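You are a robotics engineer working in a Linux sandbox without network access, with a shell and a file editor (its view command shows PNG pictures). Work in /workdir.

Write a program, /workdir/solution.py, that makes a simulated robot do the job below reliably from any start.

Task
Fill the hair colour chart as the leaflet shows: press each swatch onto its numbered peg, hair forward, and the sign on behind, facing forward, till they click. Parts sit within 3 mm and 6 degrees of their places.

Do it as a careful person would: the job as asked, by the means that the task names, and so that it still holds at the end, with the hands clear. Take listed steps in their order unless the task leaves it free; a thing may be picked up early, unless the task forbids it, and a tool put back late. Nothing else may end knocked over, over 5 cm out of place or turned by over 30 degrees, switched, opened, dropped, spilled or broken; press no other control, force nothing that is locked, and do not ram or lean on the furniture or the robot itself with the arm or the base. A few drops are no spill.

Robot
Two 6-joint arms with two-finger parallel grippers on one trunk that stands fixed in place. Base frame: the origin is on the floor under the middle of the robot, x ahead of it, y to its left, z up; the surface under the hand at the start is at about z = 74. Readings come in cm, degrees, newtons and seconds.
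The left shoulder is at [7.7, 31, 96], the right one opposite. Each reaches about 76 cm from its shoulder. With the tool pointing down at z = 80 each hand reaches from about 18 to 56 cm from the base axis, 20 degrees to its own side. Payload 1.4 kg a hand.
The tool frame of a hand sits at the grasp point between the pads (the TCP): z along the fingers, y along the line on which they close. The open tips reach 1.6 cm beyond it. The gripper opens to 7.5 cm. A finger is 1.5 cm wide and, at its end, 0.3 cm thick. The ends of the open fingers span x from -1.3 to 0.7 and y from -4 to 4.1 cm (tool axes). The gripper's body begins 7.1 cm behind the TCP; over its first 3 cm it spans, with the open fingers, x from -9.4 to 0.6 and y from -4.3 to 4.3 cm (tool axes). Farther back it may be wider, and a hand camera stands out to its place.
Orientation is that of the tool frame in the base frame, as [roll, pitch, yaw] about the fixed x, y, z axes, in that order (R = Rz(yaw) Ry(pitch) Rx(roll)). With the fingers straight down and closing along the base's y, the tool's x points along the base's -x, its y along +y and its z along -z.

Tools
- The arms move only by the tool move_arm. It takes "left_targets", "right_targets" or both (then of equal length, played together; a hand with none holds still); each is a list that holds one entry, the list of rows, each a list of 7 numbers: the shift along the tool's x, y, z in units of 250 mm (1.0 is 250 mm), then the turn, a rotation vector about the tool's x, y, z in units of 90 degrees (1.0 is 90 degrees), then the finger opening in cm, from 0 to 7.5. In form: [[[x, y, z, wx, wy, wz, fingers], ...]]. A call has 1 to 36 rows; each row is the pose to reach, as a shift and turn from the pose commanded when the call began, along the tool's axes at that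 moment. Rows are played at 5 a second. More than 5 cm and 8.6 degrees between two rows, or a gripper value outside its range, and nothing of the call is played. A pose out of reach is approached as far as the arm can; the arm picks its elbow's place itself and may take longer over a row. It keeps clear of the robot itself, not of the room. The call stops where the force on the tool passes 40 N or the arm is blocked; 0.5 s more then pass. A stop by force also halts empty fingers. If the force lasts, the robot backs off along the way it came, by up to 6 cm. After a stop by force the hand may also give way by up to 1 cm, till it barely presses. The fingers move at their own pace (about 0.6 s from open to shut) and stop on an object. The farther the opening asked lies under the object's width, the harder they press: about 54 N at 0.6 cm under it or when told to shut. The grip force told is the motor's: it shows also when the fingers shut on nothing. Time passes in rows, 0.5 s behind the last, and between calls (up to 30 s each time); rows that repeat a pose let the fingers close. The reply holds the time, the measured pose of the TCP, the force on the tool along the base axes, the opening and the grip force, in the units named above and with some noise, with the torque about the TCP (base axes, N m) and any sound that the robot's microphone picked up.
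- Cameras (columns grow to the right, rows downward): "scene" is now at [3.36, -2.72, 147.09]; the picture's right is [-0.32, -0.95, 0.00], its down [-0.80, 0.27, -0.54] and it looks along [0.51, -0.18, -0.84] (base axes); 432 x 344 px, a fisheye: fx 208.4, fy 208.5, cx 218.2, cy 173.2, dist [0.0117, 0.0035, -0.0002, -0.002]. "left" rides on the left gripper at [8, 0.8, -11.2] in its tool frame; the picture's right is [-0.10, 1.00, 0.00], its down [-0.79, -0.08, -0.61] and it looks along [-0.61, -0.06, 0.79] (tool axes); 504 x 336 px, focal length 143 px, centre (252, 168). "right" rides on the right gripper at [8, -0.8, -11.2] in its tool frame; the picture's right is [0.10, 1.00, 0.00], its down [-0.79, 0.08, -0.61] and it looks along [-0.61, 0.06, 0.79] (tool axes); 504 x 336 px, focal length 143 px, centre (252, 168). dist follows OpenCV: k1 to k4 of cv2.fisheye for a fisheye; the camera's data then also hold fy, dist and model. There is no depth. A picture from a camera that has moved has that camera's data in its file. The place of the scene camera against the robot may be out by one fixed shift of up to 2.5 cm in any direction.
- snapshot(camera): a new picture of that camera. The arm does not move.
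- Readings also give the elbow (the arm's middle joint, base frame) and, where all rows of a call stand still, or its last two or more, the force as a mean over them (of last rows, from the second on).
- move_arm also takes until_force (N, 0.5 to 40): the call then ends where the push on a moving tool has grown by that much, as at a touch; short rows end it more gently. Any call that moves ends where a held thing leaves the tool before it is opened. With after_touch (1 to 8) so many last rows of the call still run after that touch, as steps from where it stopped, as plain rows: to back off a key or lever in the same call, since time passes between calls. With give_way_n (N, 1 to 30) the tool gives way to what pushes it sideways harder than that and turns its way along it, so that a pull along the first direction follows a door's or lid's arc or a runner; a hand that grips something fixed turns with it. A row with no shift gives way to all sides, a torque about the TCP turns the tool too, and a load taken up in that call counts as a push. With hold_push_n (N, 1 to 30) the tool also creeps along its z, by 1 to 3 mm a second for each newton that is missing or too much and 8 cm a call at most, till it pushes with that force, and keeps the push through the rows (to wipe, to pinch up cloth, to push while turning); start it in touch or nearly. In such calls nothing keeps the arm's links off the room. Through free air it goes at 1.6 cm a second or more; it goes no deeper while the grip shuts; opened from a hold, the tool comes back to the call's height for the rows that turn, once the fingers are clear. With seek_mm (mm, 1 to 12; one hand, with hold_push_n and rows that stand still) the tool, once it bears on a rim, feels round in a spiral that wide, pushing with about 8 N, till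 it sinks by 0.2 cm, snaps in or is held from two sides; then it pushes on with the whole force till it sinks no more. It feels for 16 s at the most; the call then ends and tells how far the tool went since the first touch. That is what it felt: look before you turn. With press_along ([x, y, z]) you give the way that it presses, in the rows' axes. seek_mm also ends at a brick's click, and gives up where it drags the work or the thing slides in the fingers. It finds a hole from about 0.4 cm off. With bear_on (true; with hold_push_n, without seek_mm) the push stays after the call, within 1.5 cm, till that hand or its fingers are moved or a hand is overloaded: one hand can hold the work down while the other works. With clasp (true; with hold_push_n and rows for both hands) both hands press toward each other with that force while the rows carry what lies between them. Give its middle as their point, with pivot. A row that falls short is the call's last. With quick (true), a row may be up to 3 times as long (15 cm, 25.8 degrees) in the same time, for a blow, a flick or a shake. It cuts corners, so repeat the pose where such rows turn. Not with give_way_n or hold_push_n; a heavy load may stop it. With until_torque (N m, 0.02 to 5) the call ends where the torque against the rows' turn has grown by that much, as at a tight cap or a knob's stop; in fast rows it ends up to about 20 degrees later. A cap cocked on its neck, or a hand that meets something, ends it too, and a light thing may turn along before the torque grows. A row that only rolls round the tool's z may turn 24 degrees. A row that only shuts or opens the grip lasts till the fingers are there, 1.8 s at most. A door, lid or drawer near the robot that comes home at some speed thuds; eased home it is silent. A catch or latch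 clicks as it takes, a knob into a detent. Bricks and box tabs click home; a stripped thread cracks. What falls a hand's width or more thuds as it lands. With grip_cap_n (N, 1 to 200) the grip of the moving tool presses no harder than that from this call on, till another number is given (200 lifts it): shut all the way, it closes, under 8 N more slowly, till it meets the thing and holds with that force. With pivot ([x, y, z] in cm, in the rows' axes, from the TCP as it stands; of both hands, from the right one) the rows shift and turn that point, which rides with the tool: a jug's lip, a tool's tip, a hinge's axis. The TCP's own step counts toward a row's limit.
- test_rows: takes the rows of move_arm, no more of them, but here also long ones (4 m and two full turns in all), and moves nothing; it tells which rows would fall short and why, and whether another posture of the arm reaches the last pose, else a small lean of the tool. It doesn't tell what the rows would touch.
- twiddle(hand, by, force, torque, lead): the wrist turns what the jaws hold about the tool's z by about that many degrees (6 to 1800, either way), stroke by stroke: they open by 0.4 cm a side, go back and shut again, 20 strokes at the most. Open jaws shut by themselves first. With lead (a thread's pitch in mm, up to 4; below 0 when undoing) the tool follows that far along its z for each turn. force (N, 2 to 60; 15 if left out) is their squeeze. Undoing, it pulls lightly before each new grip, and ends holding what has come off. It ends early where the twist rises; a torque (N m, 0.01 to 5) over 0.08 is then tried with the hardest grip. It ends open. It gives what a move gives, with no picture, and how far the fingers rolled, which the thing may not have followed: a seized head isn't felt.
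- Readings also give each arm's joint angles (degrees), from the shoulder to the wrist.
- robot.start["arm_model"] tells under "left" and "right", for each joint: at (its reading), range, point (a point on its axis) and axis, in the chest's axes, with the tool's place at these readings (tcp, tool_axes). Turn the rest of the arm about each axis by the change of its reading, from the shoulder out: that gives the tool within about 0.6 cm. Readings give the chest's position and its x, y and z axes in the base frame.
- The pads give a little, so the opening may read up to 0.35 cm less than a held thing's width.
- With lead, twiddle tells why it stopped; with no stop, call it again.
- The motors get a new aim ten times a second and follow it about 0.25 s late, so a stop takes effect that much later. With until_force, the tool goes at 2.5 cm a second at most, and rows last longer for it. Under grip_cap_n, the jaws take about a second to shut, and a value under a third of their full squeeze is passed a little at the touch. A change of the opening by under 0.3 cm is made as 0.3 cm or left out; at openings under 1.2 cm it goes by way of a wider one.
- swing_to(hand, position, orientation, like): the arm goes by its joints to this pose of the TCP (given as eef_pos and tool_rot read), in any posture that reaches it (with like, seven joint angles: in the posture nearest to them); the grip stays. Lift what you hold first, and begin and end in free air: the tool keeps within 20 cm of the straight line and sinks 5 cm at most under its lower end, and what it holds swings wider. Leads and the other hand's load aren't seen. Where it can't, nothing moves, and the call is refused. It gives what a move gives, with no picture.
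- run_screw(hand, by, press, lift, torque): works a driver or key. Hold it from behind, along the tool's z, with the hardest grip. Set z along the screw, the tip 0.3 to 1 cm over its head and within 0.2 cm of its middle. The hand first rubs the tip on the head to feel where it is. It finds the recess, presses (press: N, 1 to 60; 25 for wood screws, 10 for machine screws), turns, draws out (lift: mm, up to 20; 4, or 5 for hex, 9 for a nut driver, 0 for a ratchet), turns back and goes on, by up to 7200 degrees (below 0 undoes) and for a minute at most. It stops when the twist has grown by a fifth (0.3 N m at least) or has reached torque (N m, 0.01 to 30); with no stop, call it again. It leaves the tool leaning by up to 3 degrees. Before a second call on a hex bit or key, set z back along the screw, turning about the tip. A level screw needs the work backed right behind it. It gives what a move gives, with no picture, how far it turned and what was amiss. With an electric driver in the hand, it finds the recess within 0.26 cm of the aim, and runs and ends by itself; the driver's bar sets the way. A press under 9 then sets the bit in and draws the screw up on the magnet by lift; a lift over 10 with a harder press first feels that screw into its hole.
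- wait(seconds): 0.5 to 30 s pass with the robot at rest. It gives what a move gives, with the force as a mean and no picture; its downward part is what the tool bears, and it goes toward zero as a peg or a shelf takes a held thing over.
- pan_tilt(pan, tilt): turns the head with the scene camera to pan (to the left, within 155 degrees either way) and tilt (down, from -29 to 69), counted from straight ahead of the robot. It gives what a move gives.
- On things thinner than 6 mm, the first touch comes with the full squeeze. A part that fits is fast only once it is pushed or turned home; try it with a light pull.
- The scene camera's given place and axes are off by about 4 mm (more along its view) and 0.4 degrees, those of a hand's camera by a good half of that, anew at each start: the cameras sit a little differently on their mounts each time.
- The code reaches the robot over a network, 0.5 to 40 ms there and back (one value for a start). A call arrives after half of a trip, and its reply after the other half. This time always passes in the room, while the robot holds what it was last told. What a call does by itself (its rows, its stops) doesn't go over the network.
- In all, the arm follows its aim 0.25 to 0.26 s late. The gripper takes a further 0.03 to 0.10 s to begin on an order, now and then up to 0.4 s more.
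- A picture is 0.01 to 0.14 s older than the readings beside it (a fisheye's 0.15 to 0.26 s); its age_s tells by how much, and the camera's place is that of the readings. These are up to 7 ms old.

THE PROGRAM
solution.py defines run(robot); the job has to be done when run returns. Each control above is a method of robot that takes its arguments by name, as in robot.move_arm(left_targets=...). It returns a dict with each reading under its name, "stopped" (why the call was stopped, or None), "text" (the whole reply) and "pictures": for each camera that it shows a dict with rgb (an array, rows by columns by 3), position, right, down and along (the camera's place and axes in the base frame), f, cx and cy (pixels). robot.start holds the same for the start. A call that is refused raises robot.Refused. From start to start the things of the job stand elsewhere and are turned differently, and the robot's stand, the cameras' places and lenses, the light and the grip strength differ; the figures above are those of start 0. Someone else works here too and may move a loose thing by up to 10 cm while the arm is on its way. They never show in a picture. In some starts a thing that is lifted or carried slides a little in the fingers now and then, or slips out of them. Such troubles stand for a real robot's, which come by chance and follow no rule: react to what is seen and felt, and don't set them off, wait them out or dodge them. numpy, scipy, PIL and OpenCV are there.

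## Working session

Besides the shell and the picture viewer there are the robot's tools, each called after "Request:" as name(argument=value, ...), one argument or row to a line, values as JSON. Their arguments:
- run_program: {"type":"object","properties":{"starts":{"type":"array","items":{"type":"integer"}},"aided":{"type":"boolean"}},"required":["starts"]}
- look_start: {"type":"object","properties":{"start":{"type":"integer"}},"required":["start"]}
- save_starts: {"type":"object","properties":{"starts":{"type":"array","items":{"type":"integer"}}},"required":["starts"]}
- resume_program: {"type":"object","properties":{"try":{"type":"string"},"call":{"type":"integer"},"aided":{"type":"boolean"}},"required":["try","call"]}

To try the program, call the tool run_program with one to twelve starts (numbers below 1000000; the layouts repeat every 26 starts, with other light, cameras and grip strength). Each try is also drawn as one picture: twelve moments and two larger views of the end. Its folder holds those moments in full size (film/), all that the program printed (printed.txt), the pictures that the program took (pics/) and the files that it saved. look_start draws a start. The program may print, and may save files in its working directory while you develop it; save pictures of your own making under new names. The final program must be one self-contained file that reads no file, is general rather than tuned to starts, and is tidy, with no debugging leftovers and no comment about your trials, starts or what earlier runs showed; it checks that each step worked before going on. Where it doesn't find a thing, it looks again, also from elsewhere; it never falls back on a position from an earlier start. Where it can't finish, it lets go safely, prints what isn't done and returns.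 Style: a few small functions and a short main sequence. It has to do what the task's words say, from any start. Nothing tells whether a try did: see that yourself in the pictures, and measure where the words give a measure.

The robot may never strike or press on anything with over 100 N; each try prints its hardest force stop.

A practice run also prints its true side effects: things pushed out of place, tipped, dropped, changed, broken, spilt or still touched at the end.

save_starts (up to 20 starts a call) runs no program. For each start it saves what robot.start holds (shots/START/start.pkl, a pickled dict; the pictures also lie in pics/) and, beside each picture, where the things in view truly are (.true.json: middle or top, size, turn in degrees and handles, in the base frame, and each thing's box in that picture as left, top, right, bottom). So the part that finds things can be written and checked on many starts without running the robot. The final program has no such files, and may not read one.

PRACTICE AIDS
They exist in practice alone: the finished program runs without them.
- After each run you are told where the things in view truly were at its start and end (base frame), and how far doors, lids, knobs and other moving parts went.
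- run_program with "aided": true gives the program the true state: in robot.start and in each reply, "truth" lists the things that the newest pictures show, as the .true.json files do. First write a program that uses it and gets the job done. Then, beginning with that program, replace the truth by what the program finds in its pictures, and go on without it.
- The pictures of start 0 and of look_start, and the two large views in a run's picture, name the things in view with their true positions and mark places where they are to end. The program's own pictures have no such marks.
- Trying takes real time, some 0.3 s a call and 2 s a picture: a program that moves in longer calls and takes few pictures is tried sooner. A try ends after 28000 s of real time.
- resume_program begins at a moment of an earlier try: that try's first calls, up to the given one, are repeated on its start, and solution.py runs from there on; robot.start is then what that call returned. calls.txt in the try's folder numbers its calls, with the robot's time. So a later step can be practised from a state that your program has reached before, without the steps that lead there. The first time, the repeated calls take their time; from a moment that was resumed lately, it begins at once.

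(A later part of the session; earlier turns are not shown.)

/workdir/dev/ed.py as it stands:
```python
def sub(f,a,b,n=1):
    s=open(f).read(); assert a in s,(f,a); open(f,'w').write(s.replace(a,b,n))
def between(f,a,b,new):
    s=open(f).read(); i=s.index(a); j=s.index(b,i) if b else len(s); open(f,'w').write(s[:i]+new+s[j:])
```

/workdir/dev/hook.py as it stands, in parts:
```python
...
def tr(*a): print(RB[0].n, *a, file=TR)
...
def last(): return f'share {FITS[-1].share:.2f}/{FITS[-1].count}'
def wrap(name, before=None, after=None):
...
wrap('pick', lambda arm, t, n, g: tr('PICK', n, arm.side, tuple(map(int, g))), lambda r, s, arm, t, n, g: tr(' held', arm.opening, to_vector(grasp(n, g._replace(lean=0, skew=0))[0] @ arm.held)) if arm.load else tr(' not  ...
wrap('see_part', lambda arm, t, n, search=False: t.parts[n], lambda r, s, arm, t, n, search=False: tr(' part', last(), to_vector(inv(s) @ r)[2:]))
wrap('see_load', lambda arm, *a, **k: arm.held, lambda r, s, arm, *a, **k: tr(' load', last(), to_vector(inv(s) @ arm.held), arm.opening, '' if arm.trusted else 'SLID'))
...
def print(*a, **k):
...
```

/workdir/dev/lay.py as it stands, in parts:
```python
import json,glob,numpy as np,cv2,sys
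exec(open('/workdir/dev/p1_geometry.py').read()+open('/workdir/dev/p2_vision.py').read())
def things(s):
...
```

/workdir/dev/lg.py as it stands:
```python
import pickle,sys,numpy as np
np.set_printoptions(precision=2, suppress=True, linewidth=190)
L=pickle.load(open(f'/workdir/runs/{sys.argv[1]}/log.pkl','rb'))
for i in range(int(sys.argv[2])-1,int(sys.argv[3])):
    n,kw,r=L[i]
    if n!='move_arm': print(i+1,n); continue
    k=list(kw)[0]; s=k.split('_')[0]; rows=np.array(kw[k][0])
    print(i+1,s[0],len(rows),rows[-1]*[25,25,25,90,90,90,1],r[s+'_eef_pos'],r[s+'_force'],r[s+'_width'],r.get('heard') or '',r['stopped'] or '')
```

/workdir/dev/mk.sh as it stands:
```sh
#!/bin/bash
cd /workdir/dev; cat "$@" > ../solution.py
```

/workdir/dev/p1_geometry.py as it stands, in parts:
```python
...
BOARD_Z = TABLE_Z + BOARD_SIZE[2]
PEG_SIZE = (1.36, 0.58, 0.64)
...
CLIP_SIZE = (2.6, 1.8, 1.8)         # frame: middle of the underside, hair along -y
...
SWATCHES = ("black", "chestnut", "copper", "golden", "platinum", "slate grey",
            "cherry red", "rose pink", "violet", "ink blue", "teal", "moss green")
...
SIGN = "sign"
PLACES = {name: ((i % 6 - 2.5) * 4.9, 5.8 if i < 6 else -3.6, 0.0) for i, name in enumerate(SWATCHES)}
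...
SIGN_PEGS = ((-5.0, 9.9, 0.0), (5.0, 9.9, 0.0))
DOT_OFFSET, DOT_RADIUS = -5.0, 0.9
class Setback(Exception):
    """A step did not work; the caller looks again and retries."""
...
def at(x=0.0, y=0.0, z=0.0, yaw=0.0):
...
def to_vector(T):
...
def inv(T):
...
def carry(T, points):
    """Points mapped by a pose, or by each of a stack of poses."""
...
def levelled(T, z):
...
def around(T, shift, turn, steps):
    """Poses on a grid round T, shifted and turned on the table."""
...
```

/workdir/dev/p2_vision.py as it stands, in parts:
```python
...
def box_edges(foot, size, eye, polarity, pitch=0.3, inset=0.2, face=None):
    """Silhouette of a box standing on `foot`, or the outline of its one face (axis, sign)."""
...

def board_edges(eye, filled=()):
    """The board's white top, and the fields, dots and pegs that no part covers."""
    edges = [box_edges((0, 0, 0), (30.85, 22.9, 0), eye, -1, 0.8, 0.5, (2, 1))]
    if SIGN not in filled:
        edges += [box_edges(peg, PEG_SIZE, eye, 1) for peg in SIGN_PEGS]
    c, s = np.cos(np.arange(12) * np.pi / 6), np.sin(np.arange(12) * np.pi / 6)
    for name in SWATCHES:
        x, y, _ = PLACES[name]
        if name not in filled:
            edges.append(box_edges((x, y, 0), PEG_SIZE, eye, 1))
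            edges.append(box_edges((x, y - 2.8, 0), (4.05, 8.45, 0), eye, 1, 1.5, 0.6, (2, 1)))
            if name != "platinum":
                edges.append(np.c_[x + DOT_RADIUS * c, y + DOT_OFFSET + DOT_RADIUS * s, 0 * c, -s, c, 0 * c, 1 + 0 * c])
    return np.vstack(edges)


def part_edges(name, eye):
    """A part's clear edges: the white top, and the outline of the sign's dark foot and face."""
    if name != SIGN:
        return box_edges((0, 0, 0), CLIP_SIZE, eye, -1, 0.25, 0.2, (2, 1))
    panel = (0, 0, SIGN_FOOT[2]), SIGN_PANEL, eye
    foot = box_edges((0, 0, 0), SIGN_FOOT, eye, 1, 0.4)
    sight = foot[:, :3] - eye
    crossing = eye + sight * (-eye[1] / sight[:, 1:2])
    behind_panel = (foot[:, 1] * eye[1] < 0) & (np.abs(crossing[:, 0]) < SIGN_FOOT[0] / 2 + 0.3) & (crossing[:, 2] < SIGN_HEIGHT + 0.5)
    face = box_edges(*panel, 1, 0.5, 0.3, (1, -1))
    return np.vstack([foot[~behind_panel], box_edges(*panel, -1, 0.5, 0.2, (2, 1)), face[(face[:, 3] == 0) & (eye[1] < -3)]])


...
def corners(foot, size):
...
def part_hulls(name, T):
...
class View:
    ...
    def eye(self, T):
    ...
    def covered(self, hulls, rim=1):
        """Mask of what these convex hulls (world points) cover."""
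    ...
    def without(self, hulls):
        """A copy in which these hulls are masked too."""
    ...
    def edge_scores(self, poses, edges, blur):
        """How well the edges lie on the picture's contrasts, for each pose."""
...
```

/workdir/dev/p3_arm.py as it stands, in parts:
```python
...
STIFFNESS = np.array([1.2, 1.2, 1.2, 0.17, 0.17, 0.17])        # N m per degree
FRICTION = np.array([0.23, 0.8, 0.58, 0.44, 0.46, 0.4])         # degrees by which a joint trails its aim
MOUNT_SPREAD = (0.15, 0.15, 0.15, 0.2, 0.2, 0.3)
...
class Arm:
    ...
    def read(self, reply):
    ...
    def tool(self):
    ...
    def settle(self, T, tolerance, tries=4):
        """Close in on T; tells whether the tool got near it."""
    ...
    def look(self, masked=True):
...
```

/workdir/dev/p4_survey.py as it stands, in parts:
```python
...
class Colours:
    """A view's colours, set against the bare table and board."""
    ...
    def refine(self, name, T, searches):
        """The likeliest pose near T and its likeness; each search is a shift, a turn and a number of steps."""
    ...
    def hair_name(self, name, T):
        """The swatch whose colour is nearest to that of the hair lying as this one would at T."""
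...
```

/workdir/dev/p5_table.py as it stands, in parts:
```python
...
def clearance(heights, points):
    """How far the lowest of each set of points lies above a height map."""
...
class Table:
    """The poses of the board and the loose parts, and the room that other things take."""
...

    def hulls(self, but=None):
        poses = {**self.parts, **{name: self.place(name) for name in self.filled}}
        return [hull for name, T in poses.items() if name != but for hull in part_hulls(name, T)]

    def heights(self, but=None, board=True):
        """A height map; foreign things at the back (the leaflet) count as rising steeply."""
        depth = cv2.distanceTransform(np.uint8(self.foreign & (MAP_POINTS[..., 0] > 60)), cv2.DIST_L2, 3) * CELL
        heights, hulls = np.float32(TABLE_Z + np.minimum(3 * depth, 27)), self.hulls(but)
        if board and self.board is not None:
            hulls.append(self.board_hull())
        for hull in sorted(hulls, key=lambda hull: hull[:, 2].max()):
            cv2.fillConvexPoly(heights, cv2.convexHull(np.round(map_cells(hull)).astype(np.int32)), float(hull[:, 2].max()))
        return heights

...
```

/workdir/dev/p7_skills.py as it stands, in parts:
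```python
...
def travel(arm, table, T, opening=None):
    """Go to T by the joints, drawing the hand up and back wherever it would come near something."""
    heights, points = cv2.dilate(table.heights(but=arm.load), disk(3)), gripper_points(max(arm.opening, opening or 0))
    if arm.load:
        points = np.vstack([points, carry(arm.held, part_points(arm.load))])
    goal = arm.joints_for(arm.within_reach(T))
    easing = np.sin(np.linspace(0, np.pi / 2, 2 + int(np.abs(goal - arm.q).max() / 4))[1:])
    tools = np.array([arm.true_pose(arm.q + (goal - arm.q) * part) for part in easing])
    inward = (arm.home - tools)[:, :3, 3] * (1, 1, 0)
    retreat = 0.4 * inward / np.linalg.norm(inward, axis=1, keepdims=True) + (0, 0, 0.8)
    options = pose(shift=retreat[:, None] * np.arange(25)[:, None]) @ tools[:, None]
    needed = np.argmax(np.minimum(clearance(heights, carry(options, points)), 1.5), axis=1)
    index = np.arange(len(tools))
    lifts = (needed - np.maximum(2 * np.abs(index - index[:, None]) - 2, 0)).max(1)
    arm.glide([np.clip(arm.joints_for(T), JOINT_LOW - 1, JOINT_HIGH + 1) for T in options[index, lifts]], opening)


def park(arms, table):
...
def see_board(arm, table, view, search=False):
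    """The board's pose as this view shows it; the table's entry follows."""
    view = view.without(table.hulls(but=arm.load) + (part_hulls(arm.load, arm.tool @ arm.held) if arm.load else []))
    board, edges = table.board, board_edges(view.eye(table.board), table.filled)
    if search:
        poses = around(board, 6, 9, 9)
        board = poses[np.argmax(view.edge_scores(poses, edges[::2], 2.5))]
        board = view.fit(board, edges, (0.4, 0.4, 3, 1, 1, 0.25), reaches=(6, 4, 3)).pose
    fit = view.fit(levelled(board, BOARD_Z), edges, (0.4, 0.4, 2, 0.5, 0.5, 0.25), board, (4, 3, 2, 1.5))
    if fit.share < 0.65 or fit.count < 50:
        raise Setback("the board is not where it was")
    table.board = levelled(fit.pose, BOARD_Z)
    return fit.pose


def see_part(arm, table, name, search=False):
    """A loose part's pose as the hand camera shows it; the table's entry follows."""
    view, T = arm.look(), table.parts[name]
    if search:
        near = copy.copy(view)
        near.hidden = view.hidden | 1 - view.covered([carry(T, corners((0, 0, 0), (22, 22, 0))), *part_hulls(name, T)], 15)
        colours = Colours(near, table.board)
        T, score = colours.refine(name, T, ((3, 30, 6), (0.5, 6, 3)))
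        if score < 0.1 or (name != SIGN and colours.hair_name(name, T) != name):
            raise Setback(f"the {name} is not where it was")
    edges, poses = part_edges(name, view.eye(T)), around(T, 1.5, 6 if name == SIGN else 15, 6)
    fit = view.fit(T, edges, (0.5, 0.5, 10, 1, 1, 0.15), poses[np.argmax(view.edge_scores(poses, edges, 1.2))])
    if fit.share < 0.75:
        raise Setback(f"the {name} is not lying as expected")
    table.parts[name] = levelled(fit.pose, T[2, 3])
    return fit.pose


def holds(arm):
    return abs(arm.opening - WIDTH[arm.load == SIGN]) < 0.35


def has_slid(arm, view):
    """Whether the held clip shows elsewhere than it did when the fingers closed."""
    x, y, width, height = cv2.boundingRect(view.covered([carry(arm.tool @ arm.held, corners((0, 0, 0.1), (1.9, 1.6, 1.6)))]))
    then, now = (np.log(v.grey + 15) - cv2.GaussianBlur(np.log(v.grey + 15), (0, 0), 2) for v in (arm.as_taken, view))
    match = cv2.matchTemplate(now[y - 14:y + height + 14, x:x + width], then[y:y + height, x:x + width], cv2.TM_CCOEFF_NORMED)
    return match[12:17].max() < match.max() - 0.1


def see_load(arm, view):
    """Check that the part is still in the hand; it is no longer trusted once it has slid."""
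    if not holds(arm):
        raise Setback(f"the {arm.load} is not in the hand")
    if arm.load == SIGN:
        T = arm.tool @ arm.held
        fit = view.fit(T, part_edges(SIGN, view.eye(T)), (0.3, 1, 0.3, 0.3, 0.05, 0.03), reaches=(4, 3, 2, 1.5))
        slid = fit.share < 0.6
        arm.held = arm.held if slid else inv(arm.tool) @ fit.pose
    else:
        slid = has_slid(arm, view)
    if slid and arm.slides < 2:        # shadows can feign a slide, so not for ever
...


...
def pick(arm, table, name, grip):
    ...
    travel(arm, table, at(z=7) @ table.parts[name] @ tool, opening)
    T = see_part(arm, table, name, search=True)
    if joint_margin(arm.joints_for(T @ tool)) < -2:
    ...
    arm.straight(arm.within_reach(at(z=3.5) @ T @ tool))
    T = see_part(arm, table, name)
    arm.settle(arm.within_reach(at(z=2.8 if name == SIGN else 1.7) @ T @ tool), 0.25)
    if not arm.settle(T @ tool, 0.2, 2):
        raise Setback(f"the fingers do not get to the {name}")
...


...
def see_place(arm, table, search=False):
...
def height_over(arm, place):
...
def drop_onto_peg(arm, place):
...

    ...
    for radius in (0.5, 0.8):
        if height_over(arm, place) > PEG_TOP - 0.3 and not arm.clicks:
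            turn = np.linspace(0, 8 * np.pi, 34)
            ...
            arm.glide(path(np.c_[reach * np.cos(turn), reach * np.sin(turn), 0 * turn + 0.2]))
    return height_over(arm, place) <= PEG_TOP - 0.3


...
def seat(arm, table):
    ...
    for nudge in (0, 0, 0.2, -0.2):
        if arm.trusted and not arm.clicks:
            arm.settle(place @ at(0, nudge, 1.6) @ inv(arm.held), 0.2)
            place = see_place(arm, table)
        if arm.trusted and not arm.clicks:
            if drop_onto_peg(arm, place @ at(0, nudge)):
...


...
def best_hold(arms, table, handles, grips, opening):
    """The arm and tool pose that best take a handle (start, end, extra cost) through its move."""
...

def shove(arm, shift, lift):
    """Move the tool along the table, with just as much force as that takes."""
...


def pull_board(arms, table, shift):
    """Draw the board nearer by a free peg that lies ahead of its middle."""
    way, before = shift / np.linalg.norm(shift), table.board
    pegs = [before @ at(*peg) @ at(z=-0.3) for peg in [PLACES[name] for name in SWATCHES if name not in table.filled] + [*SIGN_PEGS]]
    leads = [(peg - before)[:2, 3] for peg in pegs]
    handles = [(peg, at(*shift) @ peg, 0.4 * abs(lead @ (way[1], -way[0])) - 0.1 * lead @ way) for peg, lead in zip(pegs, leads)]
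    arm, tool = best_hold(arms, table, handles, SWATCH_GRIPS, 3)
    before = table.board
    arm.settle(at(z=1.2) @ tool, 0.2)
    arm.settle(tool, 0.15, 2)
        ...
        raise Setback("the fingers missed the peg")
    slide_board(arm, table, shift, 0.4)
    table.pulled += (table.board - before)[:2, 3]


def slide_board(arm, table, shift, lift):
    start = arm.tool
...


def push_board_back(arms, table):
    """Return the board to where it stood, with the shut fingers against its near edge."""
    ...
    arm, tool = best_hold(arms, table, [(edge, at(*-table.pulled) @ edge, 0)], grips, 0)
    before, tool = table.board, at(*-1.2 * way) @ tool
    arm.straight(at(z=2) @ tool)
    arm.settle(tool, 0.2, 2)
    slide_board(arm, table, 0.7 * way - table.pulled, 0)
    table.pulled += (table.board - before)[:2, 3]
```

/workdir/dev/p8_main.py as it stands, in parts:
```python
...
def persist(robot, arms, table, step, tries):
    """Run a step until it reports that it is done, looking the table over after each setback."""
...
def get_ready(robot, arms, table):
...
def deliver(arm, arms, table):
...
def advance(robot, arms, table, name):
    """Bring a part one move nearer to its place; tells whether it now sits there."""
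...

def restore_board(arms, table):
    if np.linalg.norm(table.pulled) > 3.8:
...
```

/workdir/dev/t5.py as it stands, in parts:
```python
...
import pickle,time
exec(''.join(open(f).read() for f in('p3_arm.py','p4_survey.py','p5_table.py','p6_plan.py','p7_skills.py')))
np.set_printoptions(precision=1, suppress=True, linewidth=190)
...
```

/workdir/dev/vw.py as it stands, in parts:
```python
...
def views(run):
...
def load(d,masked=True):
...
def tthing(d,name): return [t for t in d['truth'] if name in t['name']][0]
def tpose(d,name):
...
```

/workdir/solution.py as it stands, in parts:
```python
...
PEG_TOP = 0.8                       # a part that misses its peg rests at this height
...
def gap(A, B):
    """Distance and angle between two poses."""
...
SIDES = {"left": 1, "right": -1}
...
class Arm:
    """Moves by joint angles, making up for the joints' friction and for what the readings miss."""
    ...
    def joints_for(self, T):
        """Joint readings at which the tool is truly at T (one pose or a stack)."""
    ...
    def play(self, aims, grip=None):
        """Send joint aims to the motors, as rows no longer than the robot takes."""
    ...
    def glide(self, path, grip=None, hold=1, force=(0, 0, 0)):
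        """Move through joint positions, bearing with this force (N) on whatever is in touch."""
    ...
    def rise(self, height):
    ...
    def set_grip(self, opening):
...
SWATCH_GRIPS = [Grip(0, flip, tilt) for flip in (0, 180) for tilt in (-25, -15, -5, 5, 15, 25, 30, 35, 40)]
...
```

```bash
cd /workdir/dev; python3 - <<'EOF'
from ed import *
f='p2_vision.py'
between(f,'def board_edges','def part_edges','''def board_edges(eye, filled=()):
    """The board's white top, the fields, dots and pegs that no part covers, and the sides of seated clips."""
    edges = [box_edges((0, 0, 0), (30.85, 22.9, 0), eye, -1, 0.8, 0.5, (2, 1))]
    if SIGN not in filled:
        edges += [box_edges(peg, PEG_SIZE, eye, 1) for peg in SIGN_PEGS]
    c, s = np.cos(np.arange(12) * np.pi / 6), np.sin(np.arange(12) * np.pi / 6)
    for name in SWATCHES:
        x, y, _ = place = PLACES[name]
        if name not in filled:
            edges.append(box_edges(place, PEG_SIZE, eye, 1))
            edges.append(box_edges((x, y - 2.8, 0), (4.05, 8.45, 0), eye, 1, 1.5, 0.6, (2, 1)))
            if name != "platinum":
                edges.append(np.c_[x + DOT_RADIUS * c, y + DOT_OFFSET + DOT_RADIUS * s, 0 * c, -s, c, 0 * c, 1 + 0 * c])
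        elif (distance := np.linalg.norm(eye - place)) < 24:
            sides = [box_edges(place, CLIP_SIZE, eye, 1, 0.5, 0.3, (axis, sign))
                     for axis, sign in ((0, -1), (0, 1), (1, 1)) if sign * (eye - place)[axis] > 0.35 * distance]
            edges += [side[side[:, 5] == 0] for side in sides]
    return np.vstack(edges)


''')
f='p5_table.py'
sub(f,'''    def hulls(self, but=None):
        poses = {**self.parts, **{name: self.place(name) for name in self.filled}}
        return [hull for name, T in poses.items() if name != but for hull in part_hulls(name, T)]''','''    def hulls(self, but=()):
        poses = {**self.parts, **{name: self.place(name) for name in self.filled}}
        return [hull for name, T in poses.items() if name not in but for hull in part_hulls(name, T)]''')
sub(f,'TABLE_Z + np.minimum(3 * depth, 27)), self.hulls(but)','TABLE_Z + np.minimum(3 * depth, 27)), self.hulls([but])')
f='p7_skills.py'
sub(f,'''    view = view.without(table.hulls(but=arm.load) + (part_hulls(arm.load, arm.tool @ arm.held) if arm.load else []))''',
'''    seated = [name for name in table.filled if name != SIGN]
    view = view.without(table.hulls([arm.load, *seated]) + (part_hulls(arm.load, arm.tool @ arm.held) if arm.load else []))''')
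sub(f,'fit.share < 0.65 or fit.count < 50','fit.share < 0.6 or fit.count < 30')
between(f,'def see_part','def holds','''def find_part(arm, table, name):
    """Search the hand camera's view for a loose part, near where it was last seen."""
    view, T = arm.look(), table.parts[name]
    if name != SIGN:
        near = copy.copy(view)
        near.hidden = view.hidden | 1 - view.covered([carry(T, corners((0, 0, 0), (22, 22, 0)))], 15)
        colours = Colours(near, table.board)
        T, score = colours.refine(name, T, ((3, 30, 6), (0.5, 6, 3)))
        if score < 0.1 or colours.hair_name(name, T) != name:
            raise Setback(f"the {name} is not where it was")
    edges, poses = part_edges(name, view.eye(T)), around(T, 2, 8, 8) if name == SIGN else around(T, 1.5, 15, 6)
    fit = view.fit(T, edges, (0.5, 0.5, 10, 1, 1, 0.15), poses[np.argmax(view.edge_scores(poses, edges, 1.2))])
    if fit.share < 0.65:
        raise Setback(f"the {name} is not lying as expected")
    table.parts[name] = levelled(fit.pose, T[2, 3])
    return fit.pose


def check_part(arm, name, T):
    """A closer look at a part just found; in the hand's shadow the earlier pose may be the better one."""
    view = arm.look()
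    fit = view.fit(T, part_edges(name, view.eye(T)), (0.3, 0.3, 2, 0.2, 0.2, 0.1))
    if fit.share < 0.45:
        raise Setback(f"the {name} has been moved")
    return fit.pose if fit.share > 0.8 else T


''')
sub(f,'T = see_part(arm, table, name, search=True)','T = find_part(arm, table, name)')
sub(f,'T = see_part(arm, table, name)','T = check_part(arm, name, T)')
sub(f,'if not arm.settle(T @ tool, 0.2, 2):','if not arm.settle(T @ tool, 0.25):')
sub(f,'return match[12:17].max() < match.max() - 0.1','return match.max() > max(match[12:17].max() + 0.1, 0.4)')
sub(f,'''    needed = np.argmax(np.minimum(clearance(heights, carry(options, points)), 1.5), axis=1)
''','''    from_ends = np.linalg.norm(tools[:, None, :2, 3] - [arm.tool[:2, 3], tools[-1, :2, 3]], axis=-1).min(1)
    room = 1.5 + np.minimum(from_ends, 2.5) * bool(arm.load)        # a load may droop in the fingers
    needed = np.argmax(np.minimum(clearance(heights, carry(options, points)), room[:, None]), axis=1)
''')
sub(f,'''        if arm.trusted and not arm.clicks:
            arm.settle(place @ at(0, nudge, 1.6) @ inv(arm.held), 0.2)
            place = see_place(arm, table)
''','''        if arm.trusted and not arm.clicks:
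            arm.trusted = arm.settle(place @ at(0, nudge, 1.6) @ inv(arm.held), 0.2, 5)
            place = see_place(arm, table)
''')
sub(f,'slide_board(arm, table, shift, 0.4)','slide_board(arm, table, shift + 1.8 * way, 0.4)')
sub(f,'handles = [(peg, at(*shift) @ peg,','handles = [(peg, at(*shift + way) @ peg,')
sub('p3_arm.py','[0.23, 0.8, 0.58, 0.44, 0.46, 0.4]','[0.21, 0.8, 0.48, 0.39, 0.3, 0.3]')
sub('hook.py',"wrap('see_part', lambda arm, t, n, search=False: t.parts[n], lambda r, s, arm, t, n, search=False: tr(' part', last(), to_vector(inv(s) @ r)[2:]))",
"wrap('find_part', lambda arm, t, n: t.parts[n], lambda r, s, arm, t, n: tr(' part', last(), to_vector(inv(s) @ r)[2:]))\nwrap('check_part', None, lambda r, s, arm, n, T: tr(' part2', last(), to_vector(inv(T) @ r)[2:]))")
EOF
python3 lg.py 018_start1 640 658 | cut -c1-130; grep -h -E 'load|place' ../runs/018_start{0,2}/trace.txt | grep -A1 -E ' 0\.[34][0-9] ' | cut -c1-140 | head -24
```

```text
640 r 2 [ 0.2  -0.03  1.98 -0.04 -0.05 -0.72  0.  ] [33.55, -7.9, 76.27] [0.6, -0.7, 0.4] 0.0  
641 r 1 [-0.74 -1.14 -1.2   2.29 -1.41  0.69  0.  ] [33.71, -7.83, 76.35] [0.4, -0.8, -1.5] 0.0  
642 r 3 [-0.03 -3.93  0.26  4.38 -0.51 -0.71  0.  ] [35.48, -7.14, 76.95] [-6.6, -1.4, 2.5] 0.0  
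643 r 2 [ 0.18 -1.81  0.17  0.16  0.23 -0.02  0.  ] [35.65, -7.2, 76.89] [-9.2, -1.4, 4.2] 0.0  
644 r 2 [-0.18 -1.38 -0.16  2.74 -0.25 -0.16  0.  ] [35.71, -7.19, 76.92] [-10.4, 0.3, 6.4] 0.0  
645 r 2 [-0.15 -0.88 -0.15  1.68 -0.33 -0.12  0.  ] [35.74, -7.19, 76.92] [-12.7, -0.9, 4.8] 0.0  
646 r 2 [-0.15 -0.85 -0.15  1.69 -0.31 -0.11  0.  ] [35.79, -7.18, 76.94] [-12.4, -0.8, 4.2] 0.0  
647 r 2 [ 0.25 -0.18  0.12  0.77  0.22 -0.1   0.  ] [35.8, -7.21, 76.91] [-12.9, -0.3, 6.4] 0.0  
648 r 2 [-0.22 -0.98 -0.21  1.88 -0.4  -0.07  0.  ] [35.84, -7.2, 76.93] [-14.3, -1.3, 6.2] 0.0  
649 r 2 [-0.37 -1.32 -0.31  2.27 -0.6  -0.05  0.  ] [35.89, -7.23, 76.95] [-16.5, -1.4, 4.8] 0.0  
650 r 2 [-0.18 -0.99 -0.18  1.85 -0.35 -0.05  0.  ] [35.94, -7.23, 76.96] [-17.1, -1.9, 4.6] 0.0  
651 r 2 [-0.11 -0.89 -0.14  1.7  -0.25 -0.04  0.  ] [36.01, -7.24, 76.96] [-18.8, -2.5, 4.1] 0.0  
652 r 2 [ 0.29 -0.14  0.12  0.72  0.29 -0.09  0.  ] [36.03, -7.25, 76.95] [-16.7, -0.7, 6.6] 0.0  
653 r 2 [-0.21 -1.07 -0.2   1.96 -0.37  0.    0.  ] [36.34, -7.24, 76.98] [-18.6, -0.5, 4.5] 0.0  
654 r 2 [-0.34 -1.73 -0.22  2.46 -0.56  0.03  0.  ] [36.22, -7.46, 77.08] [-1.0, -0.1, -0.1] 0.0  stopped in row 2 (right hand): t
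655 r 1 [0. 0. 0. 0. 0. 0. 0.] [36.85, -7.2, 77.04] [-0.1, 0.6, 0.1] 0.0  
656 r 4 [-0.18 -0.66  0.03  1.55 -0.28 -0.35  0.  ] [36.95, -7.18, 77.04] [-1.8, 0.2, 1.0] 0.0  
657 r 3 [-0.71 -0.33 -4.7   1.08 -0.47 -0.31  0.  ] [37.73, -6.77, 81.02] [0.5, 0.2, -2.5] 0.0  
658 r 1 [-0.02 -0.5   0.77  1.17 -0.04 -0.33  0.  ] [38.49, -6.51, 80.99] [1.1, 0.6, 0.1] 0.0  
145  place share 1.00/434 [ 0.34 -0.03  0.05 -0.01  0.08  3.38] true[0.12 0.04 3.8  0.  ] tilt 0
148  load share 1.00/434 [ 0.  0. -0. -0.  0. -0.] 2.54 
--
255  place share 0.99/270 [-0.26  0.35 -0.02 -0.07 -0.15  1.64] true[-0.   -0.22  1.6   1.  ] tilt 1
282  load share 1.00/30 [ 0. -0. -0.  0.  0. -0.] 2.54 
--
335  place share 0.99/207 [-0.26  0.36  0.06 -0.23  0.14  3.41] true[-0.24  0.1   3.4  -1.  ] tilt 1
338  load share 0.99/207 [-0. -0. -0. -0.  0.  0.] 2.54 
338  place share 0.98/196 [-0.27  0.33  0.03 -0.15 -0.03  1.47] true[-0.08 -0.04  1.5  -1.  ] tilt 1
364  load share 1.00/30 [-0. -0. -0. -0. -0.  0.] 2.54 
--
546  place share 1.00/236 [-0.31  0.39  0.14 -0.13  0.    1.52] true[-0.09 -0.28  1.7  -1.  ] tilt 1
553  load share 1.00/236 [-0.  0.  0.  0.  0.  0.] 2.54 
--
607  place share 1.00/253 [-0.38  0.14  0.32 -0.23  0.08  3.41] true[-0.19 -0.06  3.5   1.  ] tilt 0
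611  load share 1.00/253 [-0.  0. -0. -0.  0.  0.] 2.51 
611  place share 1.00/232 [-0.18  0.36  0.02 -0.18  0.06  1.55] true[-0.04 -0.08  1.7   0.  ] tilt 1
641  load share 1.00/30 [ 0.  0. -0. -0.  0.  0.] 2.54 
641  place share 1.00/218 [-0.6   0.38 -0.34 -0.2  -0.22  3.23] true[-0.12 -0.35  3.3  -1.  ] tilt 1
647  load share 1.00/218 [ 0.  0. -0. -0.  0.  0.] 2.54 
--
814  load share 0.99/75 [ 0.06 -0.06 -0.2   0.06 -0.   -0.04] 0.43 
814   SETBACK in see_place the board is not where it was share 0.72/23
824  load share 0.99/75 [ 0.15  0.17 -0.02 -0.01  0.01 -0.03] 0.43 
```

```bash
cd /workdir/dev; cat > t10.py <<'EOF'
from vw import *
for run in sys.argv[1:]:
  last=None
  for d in views(run):
    if d['by']!='see_place' or d['load']!=SIGN: continue
    t=tthing(d,d['load'])
    tb=Table(); tb.board,tb.parts,tb.filled=d['board'],d['parts'],d['filled']; v=load(d); P=d['tool']@d['held']; name=d['load']
    true=(inv(tpose(d,'board')@at(*PLACES[name]))@tpose(d,name))[:3,3]
    class A: load=SIGN; tool=d['tool']; held=d['held']
    b=see_board(A,tb,v); est=to_vector(inv(b@at(*PLACES[name]))@P); f=v.fit(P,part_edges(SIGN,v.eye(P)),(1,5,1,.5,.05,.5),reaches=(4,3,2,1.5))
    if last is None or np.abs(est[3:]-true-last).max()>.15: print(run,d['n'],'est',est,'err',est[3:]-true,'tilt',t['tilt'],'board z',round(b[2,3]-BOARD_Z,2),'free fit',round(f.share,2),to_vector(inv(P)@f.pose))
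    last=est[3:]-true
EOF
python3 t10.py 018_start{0,2} 017_start{0,2,5,13}
```

```text
018_start0 814 est [ 0.48  0.35 -0.25 -0.01  0.14  3.25] err [-0.03  0.05 -0.05] tilt 0 board z -0.05 free fit 0.97 [ 0.08  0.09 -0.15  0.04 -0.02 -0.35]
018_start0 864 est [-0.01  0.11  0.37  0.03  0.02  3.23] err [ 0.04  0.02 -0.27] tilt 0 board z -0.07 free fit 1.0 [ 0.08  0.08 -0.05 -0.01 -0.   -0.11]
018_start2 582 est [-1.1   0.96  0.12 -0.48 -0.72  2.62] err [ 0.16 -0.03  0.52] tilt 6 board z 0.04 free fit 0.88 [ 1.39  4.38 -0.18 -0.27 -0.01 -0.6 ]
018_start2 593 est [-0.16  0.66  0.51 -0.56 -0.41  3.01] err [-0.02 -0.12  0.51] tilt 7 board z 0.1 free fit 0.91 [ 1.6   3.37  0.06 -0.05  0.06 -0.45]
018_start2 637 est [-0.25  0.72  0.43 -0.66 -0.64  3.12] err [-0.03 -0.05  0.92] tilt 9 board z 0.08 free fit 0.87 [-0.17  6.17  0.05 -0.14  0.   -0.99]
018_start2 687 est [-1.09  1.36  0.66 -0.88 -0.67  2.63] err [ 0.16 -0.09  0.23] tilt 5 board z 0.1 free fit 0.92 [ 1.24  2.24 -0.16 -0.19 -0.02 -0.25]
018_start2 709 est [ 0.03  0.61  0.37 -0.45 -0.12  3.11] err [ 0.18 -0.03  0.51] tilt 7 board z 0.09 free fit 0.89 [ 1.8   2.32 -0.01 -0.21  0.04 -0.3 ]
018_start2 720 est [ 0.38  0.81  0.36 -0.4  -0.11  3.26] err [ 0.03 -0.12  1.26] tilt 11 board z 0.09 free fit 0.87 [ 0.2   6.92  0.11 -0.31  0.02 -1.08]
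018_start2 731 est [ 2.64 -0.66  1.17 -0.64  1.08  4.25] err [-0.23 -0.13  2.35] tilt 14 board z 0.12 free fit 0.73 [-3.11  3.33 -0.07  0.19 -0.09 -1.49]
017_start0 154 est [ 0.12  0.28 -0.01 -0.18  0.12  3.26] err [-0.12 -0.04 -0.14] tilt 0 board z -0.02 free fit 0.99 [ 0.27  0.24 -0.12  0.02 -0.   -0.36]
017_start2 151 est [-0.86  1.14  0.03 -0.19 -0.72  2.91] err [ 0.05 -0.02  0.01] tilt 1 board z 0.05 free fit 0.87 [ 1.53 -0.97 -0.1   0.17 -0.01 -0.09]
017_start2 158 est [-0.83  0.96  0.19 -0.43 -0.46  0.84] err [ 0.1  -0.07 -0.16] tilt 2 board z 0.11 free fit 0.92 [ 1.45 -0.1   0.1  -0.01  0.05  0.03]
017_start5 118 est [ 0.01 -0.34 -0.34 -0.05  0.16  3.48] err [0.38 0.03 0.18] tilt 1 board z -0.09 free fit 1.0 [ 0.11 -0.77 -0.09 -0.37 -0.03 -0.57]
017_start5 123 est [ 0.08  0.16 -0.12 -0.08 -0.    1.42] err [ 0.33 -0.03 -0.08] tilt 1 board z -0.06 free fit 1.0 [ 0.06 -1.79  0.03 -0.32 -0.   -0.22]
017_start13 119 est [-0.58 -1.17  0.23  0.28 -0.42  3.25] err [-0.15 -0.03 -0.15] tilt 2 board z -0.02 free fit 0.92 [ 2.28 -0.03  0.21 -0.02  0.02  0.03]
```

```bash
cd /workdir/dev; python3 - <<'EOF'
import glob,re,numpy as np
rows=[]
for f in glob.glob('../runs/018_*/trace.txt'):
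    L=open(f).read().split('\n')
    for a,i in zip(L,range(len(L))):
        if ' DROP ' in a:
            v=[float(x) for x in re.findall(r'-?\d+\.\d*',a.split('[')[1])]; calls=int(a.split('calls')[1].split()[0]); nxt=[b for b in L[i+1:i+5] if 'PRESS' in b or 'place' in b]
            ok=nxt and 'PRESS 1' in nxt[0]; rows.append((round(v[5],2),calls,'True' in a,bool(ok),int(nxt[0].split('calls')[1].split()[0]) if ok else 0))
rows.sort(); print(len(rows)); print(' '.join(f"{h}/{c}{'+' if ok else 'X' if d else '-'}{n}" for h,c,d,ok,n in rows))
EOF
```

```text
74
-0.09/1+5 -0.08/1X0 -0.04/1+6 -0.03/1+7 0.02/1+5 0.02/1+5 0.02/1+6 0.03/1+4 0.03/1+5 0.04/1+4 0.04/1+4 0.04/1+6 0.05/1+4 0.05/1+5 0.05/1+5 0.05/1+5 0.05/1+6 0.06/1+4 0.06/1+5 0.06/1+5 0.07/1+4 0.07/1+4 0.08/1+4 0.08/1+4 0.08/1+5 0.08/1+5 0.08/1+5 0.08/1+6 0.09/1+5 0.09/1+6 0.09/2+7 0.1/1+4 0.1/1+4 0.1/1+4 0.1/1+4 0.1/1+5 0.1/2+6 0.11/1+6 0.11/2+4 0.12/1+4 0.12/1+5 0.12/1+6 0.12/1+6 0.12/3+6 0.13/1+4 0.13/1+4 0.13/1+5 0.14/1+4 0.14/1+5 0.14/1+5 0.14/1+5 0.14/2+6 0.15/1+4 0.15/1+6 0.16/2+5 0.16/2+7 0.17/1+4 0.17/1+4 0.17/1+5 0.21/1+4 0.21/1+4 0.21/3+5 0.21/3+6 0.23/1+4 0.23/1+4 0.23/1+5 0.24/1+4 0.25/2+5 0.27/1+5 0.29/1+3 0.37/2+5 0.67/3-0 0.73/3-0 0.89/3-0
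```

```bash
cd /workdir/dev; python3 - <<'EOF'
from ed import *
f='p7_skills.py'
sub(f,'''        fit = view.fit(T, part_edges(SIGN, view.eye(T)), (0.3, 1, 0.3, 0.3, 0.05, 0.03), reaches=(4, 3, 2, 1.5))
        slid = fit.share < 0.6
''','''        firm, loose = (view.fit(T, part_edges(SIGN, view.eye(T)), spread, reaches=(5, 4, 3, 2, 1.5))
                       for spread in ((0.3, 1, 0.3, 0.3, 0.05, 0.03), (0.3, 5, 0.3, 0.5, 0.05, 0.5)))
        turned = gap(T, loose.pose)[1]
        fit = loose if turned > 2.5 else firm
        slid = fit.share < 0.6 or turned > 8
''')
sub(f,'if height_over(arm, place) > PEG_TOP - 0.3 and not arm.clicks:','if height_over(arm, place) > 0.3 and not arm.clicks:')
sub(f,'return height_over(arm, place) <= PEG_TOP - 0.3','return height_over(arm, place) < PEG_TOP - 0.3')
between(f,'def shove','def pull_board','''def slide_board(arm, table, shift):
    """Move the tool along the table with just the force that the board needs, easing its weight."""
    start, before, length, newtons, done = arm.tool, table.board, np.linalg.norm(shift), 4.0, 0.0
    way = np.r_[shift, 0] / length
    with contextlib.suppress(Setback):
        while done < length - 0.4 and newtons < 20:
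            arm.glide([arm.joints_for(at(*way * min(done + 1.5, length)) @ start)], force=(way + (0, 0, 0.4)) * newtons)
            newtons += 1.0 * ((arm.tool - start)[:3, 3] @ way < done + 0.5)
            done = (arm.tool - start)[:3, 3] @ way
    arm.play([arm.q])
    table.board = at(*(arm.tool - start)[:2, 3]) @ table.board
    arm.set_grip(3 if arm.opening > 0.5 else 0)
    arm.rise(4)
    see_board(arm, table, arm.look(), search=True)
    table.pulled += (table.board - before)[:2, 3]


''')
between(f,'def slide_board(arm, table, shift, lift)','def push_board_back','')
sub(f,'''    arm, tool = best_hold(arms, table, handles, SWATCH_GRIPS, 3)
    before = table.board
''','''    arm, tool = best_hold(arms, table, handles, SWATCH_GRIPS, 3)
''')
sub(f,'''    slide_board(arm, table, shift + 1.8 * way, 0.4)
    table.pulled += (table.board - before)[:2, 3]
''','''    slide_board(arm, table, shift + 1.8 * way)
''')
sub(f,'''    way, before = shift / np.linalg.norm(shift), table.board
    pegs = [before @ at(*peg)''','''    way = shift / np.linalg.norm(shift)
    pegs = [table.board @ at(*peg)''')
sub(f,'leads = [(peg - before)[:2, 3] for peg in pegs]','leads = [(peg - table.board)[:2, 3] for peg in pegs]')
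sub(f,'''    before, tool = table.board, at(*-1.2 * way) @ tool
''','''    tool = at(*-1.2 * way) @ tool
''')
sub(f,'''    slide_board(arm, table, 0.7 * way - table.pulled, 0)
    table.pulled += (table.board - before)[:2, 3]
''','''    slide_board(arm, table, 1.5 * way - table.pulled)
''')
f='p8_main.py'
between(f,'def restore_board',None,'''def tidy_up(arms, table):
    """Set down what is still held, put the board back and take the hands away."""
    for arm in arms:
        if arm.load:
            arm.trusted = False
            deliver(arm, arms, table)
    if np.linalg.norm(table.pulled) > 3.5:
        push_board_back(arms, table)
    park(arms, table)
    return np.linalg.norm(table.pulled) <= 3.5


def run(robot):
    arms, table = [Arm(robot, side) for side in SIDES], Table()
    if persist(robot, arms, table, lambda: get_ready(robot, arms, table), 4):
        for name in PLACES:
            if not persist(robot, arms, table, lambda: advance(robot, arms, table, name), 20):
                break
    persist(robot, arms, table, lambda: tidy_up(arms, table), 4)
    missing = [name for name in PLACES if name not in table.filled]
    print(f"Not done: {', '.join(missing)}" if missing else "The chart is complete.")
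''')
EOF
sed -n '/^def best_hold/,$p' p7_skills.py; ./mk.sh p[1-8]_*.py hook.py; python3 -c "import ast;ast.parse(open('../solution.py').read())"
cat > sm.py <<'EOF'
import sys,glob,re,collections
for f in sorted(glob.glob(f'/workdir/runs/{sys.argv[1]}_*/trace.txt')):
    L=open(f).read().split('\n'); c=collections.OrderedDict()
    for a in L:
        if '!!' in a: c.setdefault(a.split('again: ')[1][:60].replace('the ',''),[]).append(a.split()[0])
        if 'SLID' in a: c.setdefault('SLID',[]).append(a.split()[0])
        if 'DROP False' in a: c.setdefault('nodrop',[]).append(a.split()[0])
        if 'PRESS 0' in a: c.setdefault('noclick',[]).append(a.split()[0])
        if 'not taken' in a: c.setdefault('nottaken',[]).append(a.split()[0])
        if 'HEARD' in a and 'snap None' not in a and 'left the tool' not in a: c.setdefault(a.split('HEARD')[1][:70],[]).append(a.split()[0])
    print(f.split('/')[3],'picks',sum('PICK' in a for a in L),'|',*[f"{k}:{','.join(v[:4])}{'..x%d'%len(v) if len(v)>4 else ''};" for k,v in c.items()],*[a for a in L if 'pulled' in a])
EOF
```

```text
def best_hold(arms, table, handles, grips, opening):
    """The arm and tool pose that best take a handle (start, end, extra cost) through its move."""
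    heights, options = table.heights(board=False), []
    for arm, (start, end, extra), grip in itertools.product(arms, handles, grips):
        tool = grasp(None, grip)[0]
        cost = sum(effort(arm, (T @ tool)[None], opening, room, spare=4)[0] for T, room in ((start, heights), (end, 0 * heights)))
        options.append((cost + extra + awkwardness(None, grip), arm, start, tool))
    cost, arm, start, tool = min(options, key=lambda option: option[0])
    if cost == np.inf:
        raise Setback("the board is out of reach")
    park([other for other in arms if other is not arm], table)
    handle = inv(table.board) @ start
    travel(arm, table, at(z=4) @ start @ tool, opening)
    return arm, see_board(arm, table, arm.look(), search=True) @ handle @ tool


def slide_board(arm, table, shift):
    """Move the tool along the table with just the force that the board needs, easing its weight."""
    start, before, length, newtons, done = arm.tool, table.board, np.linalg.norm(shift), 4.0, 0.0
    way = np.r_[shift, 0] / length
    with contextlib.suppress(Setback):
        while done < length - 0.4 and newtons < 20:
            arm.glide([arm.joints_for(at(*way * min(done + 1.5, length)) @ start)], force=(way + (0, 0, 0.4)) * newtons)
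            newtons += 1.0 * ((arm.tool - start)[:3, 3] @ way < done + 0.5)
            done = (arm.tool - start)[:3, 3] @ way
    arm.play([arm.q])
    table.board = at(*(arm.tool - start)[:2, 3]) @ table.board
    arm.set_grip(3 if arm.opening > 0.5 else 0)
    arm.rise(4)
    see_board(arm, table, arm.look(), search=True)
    table.pulled += (table.board - before)[:2, 3]


def pull_board(arms, table, shift):
    """Draw the board nearer by a free peg that lies ahead of its middle."""
    way = shift / np.linalg.norm(shift)
    pegs = [table.board @ at(*peg) @ at(z=-0.3) for peg in [PLACES[name] for name in SWATCHES if name not in table.filled] + [*SIGN_PEGS]]
    leads = [(peg - table.board)[:2, 3] for peg in pegs]
    handles = [(peg, at(*shift + way) @ peg, 0.4 * abs(lead @ (way[1], -way[0])) - 0.1 * lead @ way) for peg, lead in zip(pegs, leads)]
    arm, tool = best_hold(arms, table, handles, SWATCH_GRIPS, 3)
    arm.settle(at(z=1.2) @ tool, 0.2)
    arm.settle(tool, 0.15, 2)
    arm.set_grip(0)
    if abs(arm.opening - PEG_SIZE[0]) > 0.3:
        raise Setback("the fingers missed the peg")
    slide_board(arm, table, shift + 1.8 * way)


def push_board_back(arms, table):
    """Return the board to where it stood, with the shut fingers against its near edge."""
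    way = -table.pulled / np.linalg.norm(table.pulled)
    rim = (np.divide(BOARD_SIZE[:2], 2) / (np.abs(way @ table.board[:2, :2]) + 1e-6)).min()
    edge = at(*table.board[:2, 3] - (rim + 0.5) * way, TABLE_Z, np.degrees(np.arctan2(way[1], way[0])))
    grips = [grip._replace(lean=lean) for grip in SWATCH_GRIPS if abs(grip.tilt) < 20 for lean in (-12, 0, 12)]
    arm, tool = best_hold(arms, table, [(edge, at(*-table.pulled) @ edge, 0)], grips, 0)
    tool = at(*-1.2 * way) @ tool
    arm.straight(at(z=2) @ tool)
    arm.settle(tool, 0.2, 2)
    slide_board(arm, table, 1.5 * way - table.pulled)
```

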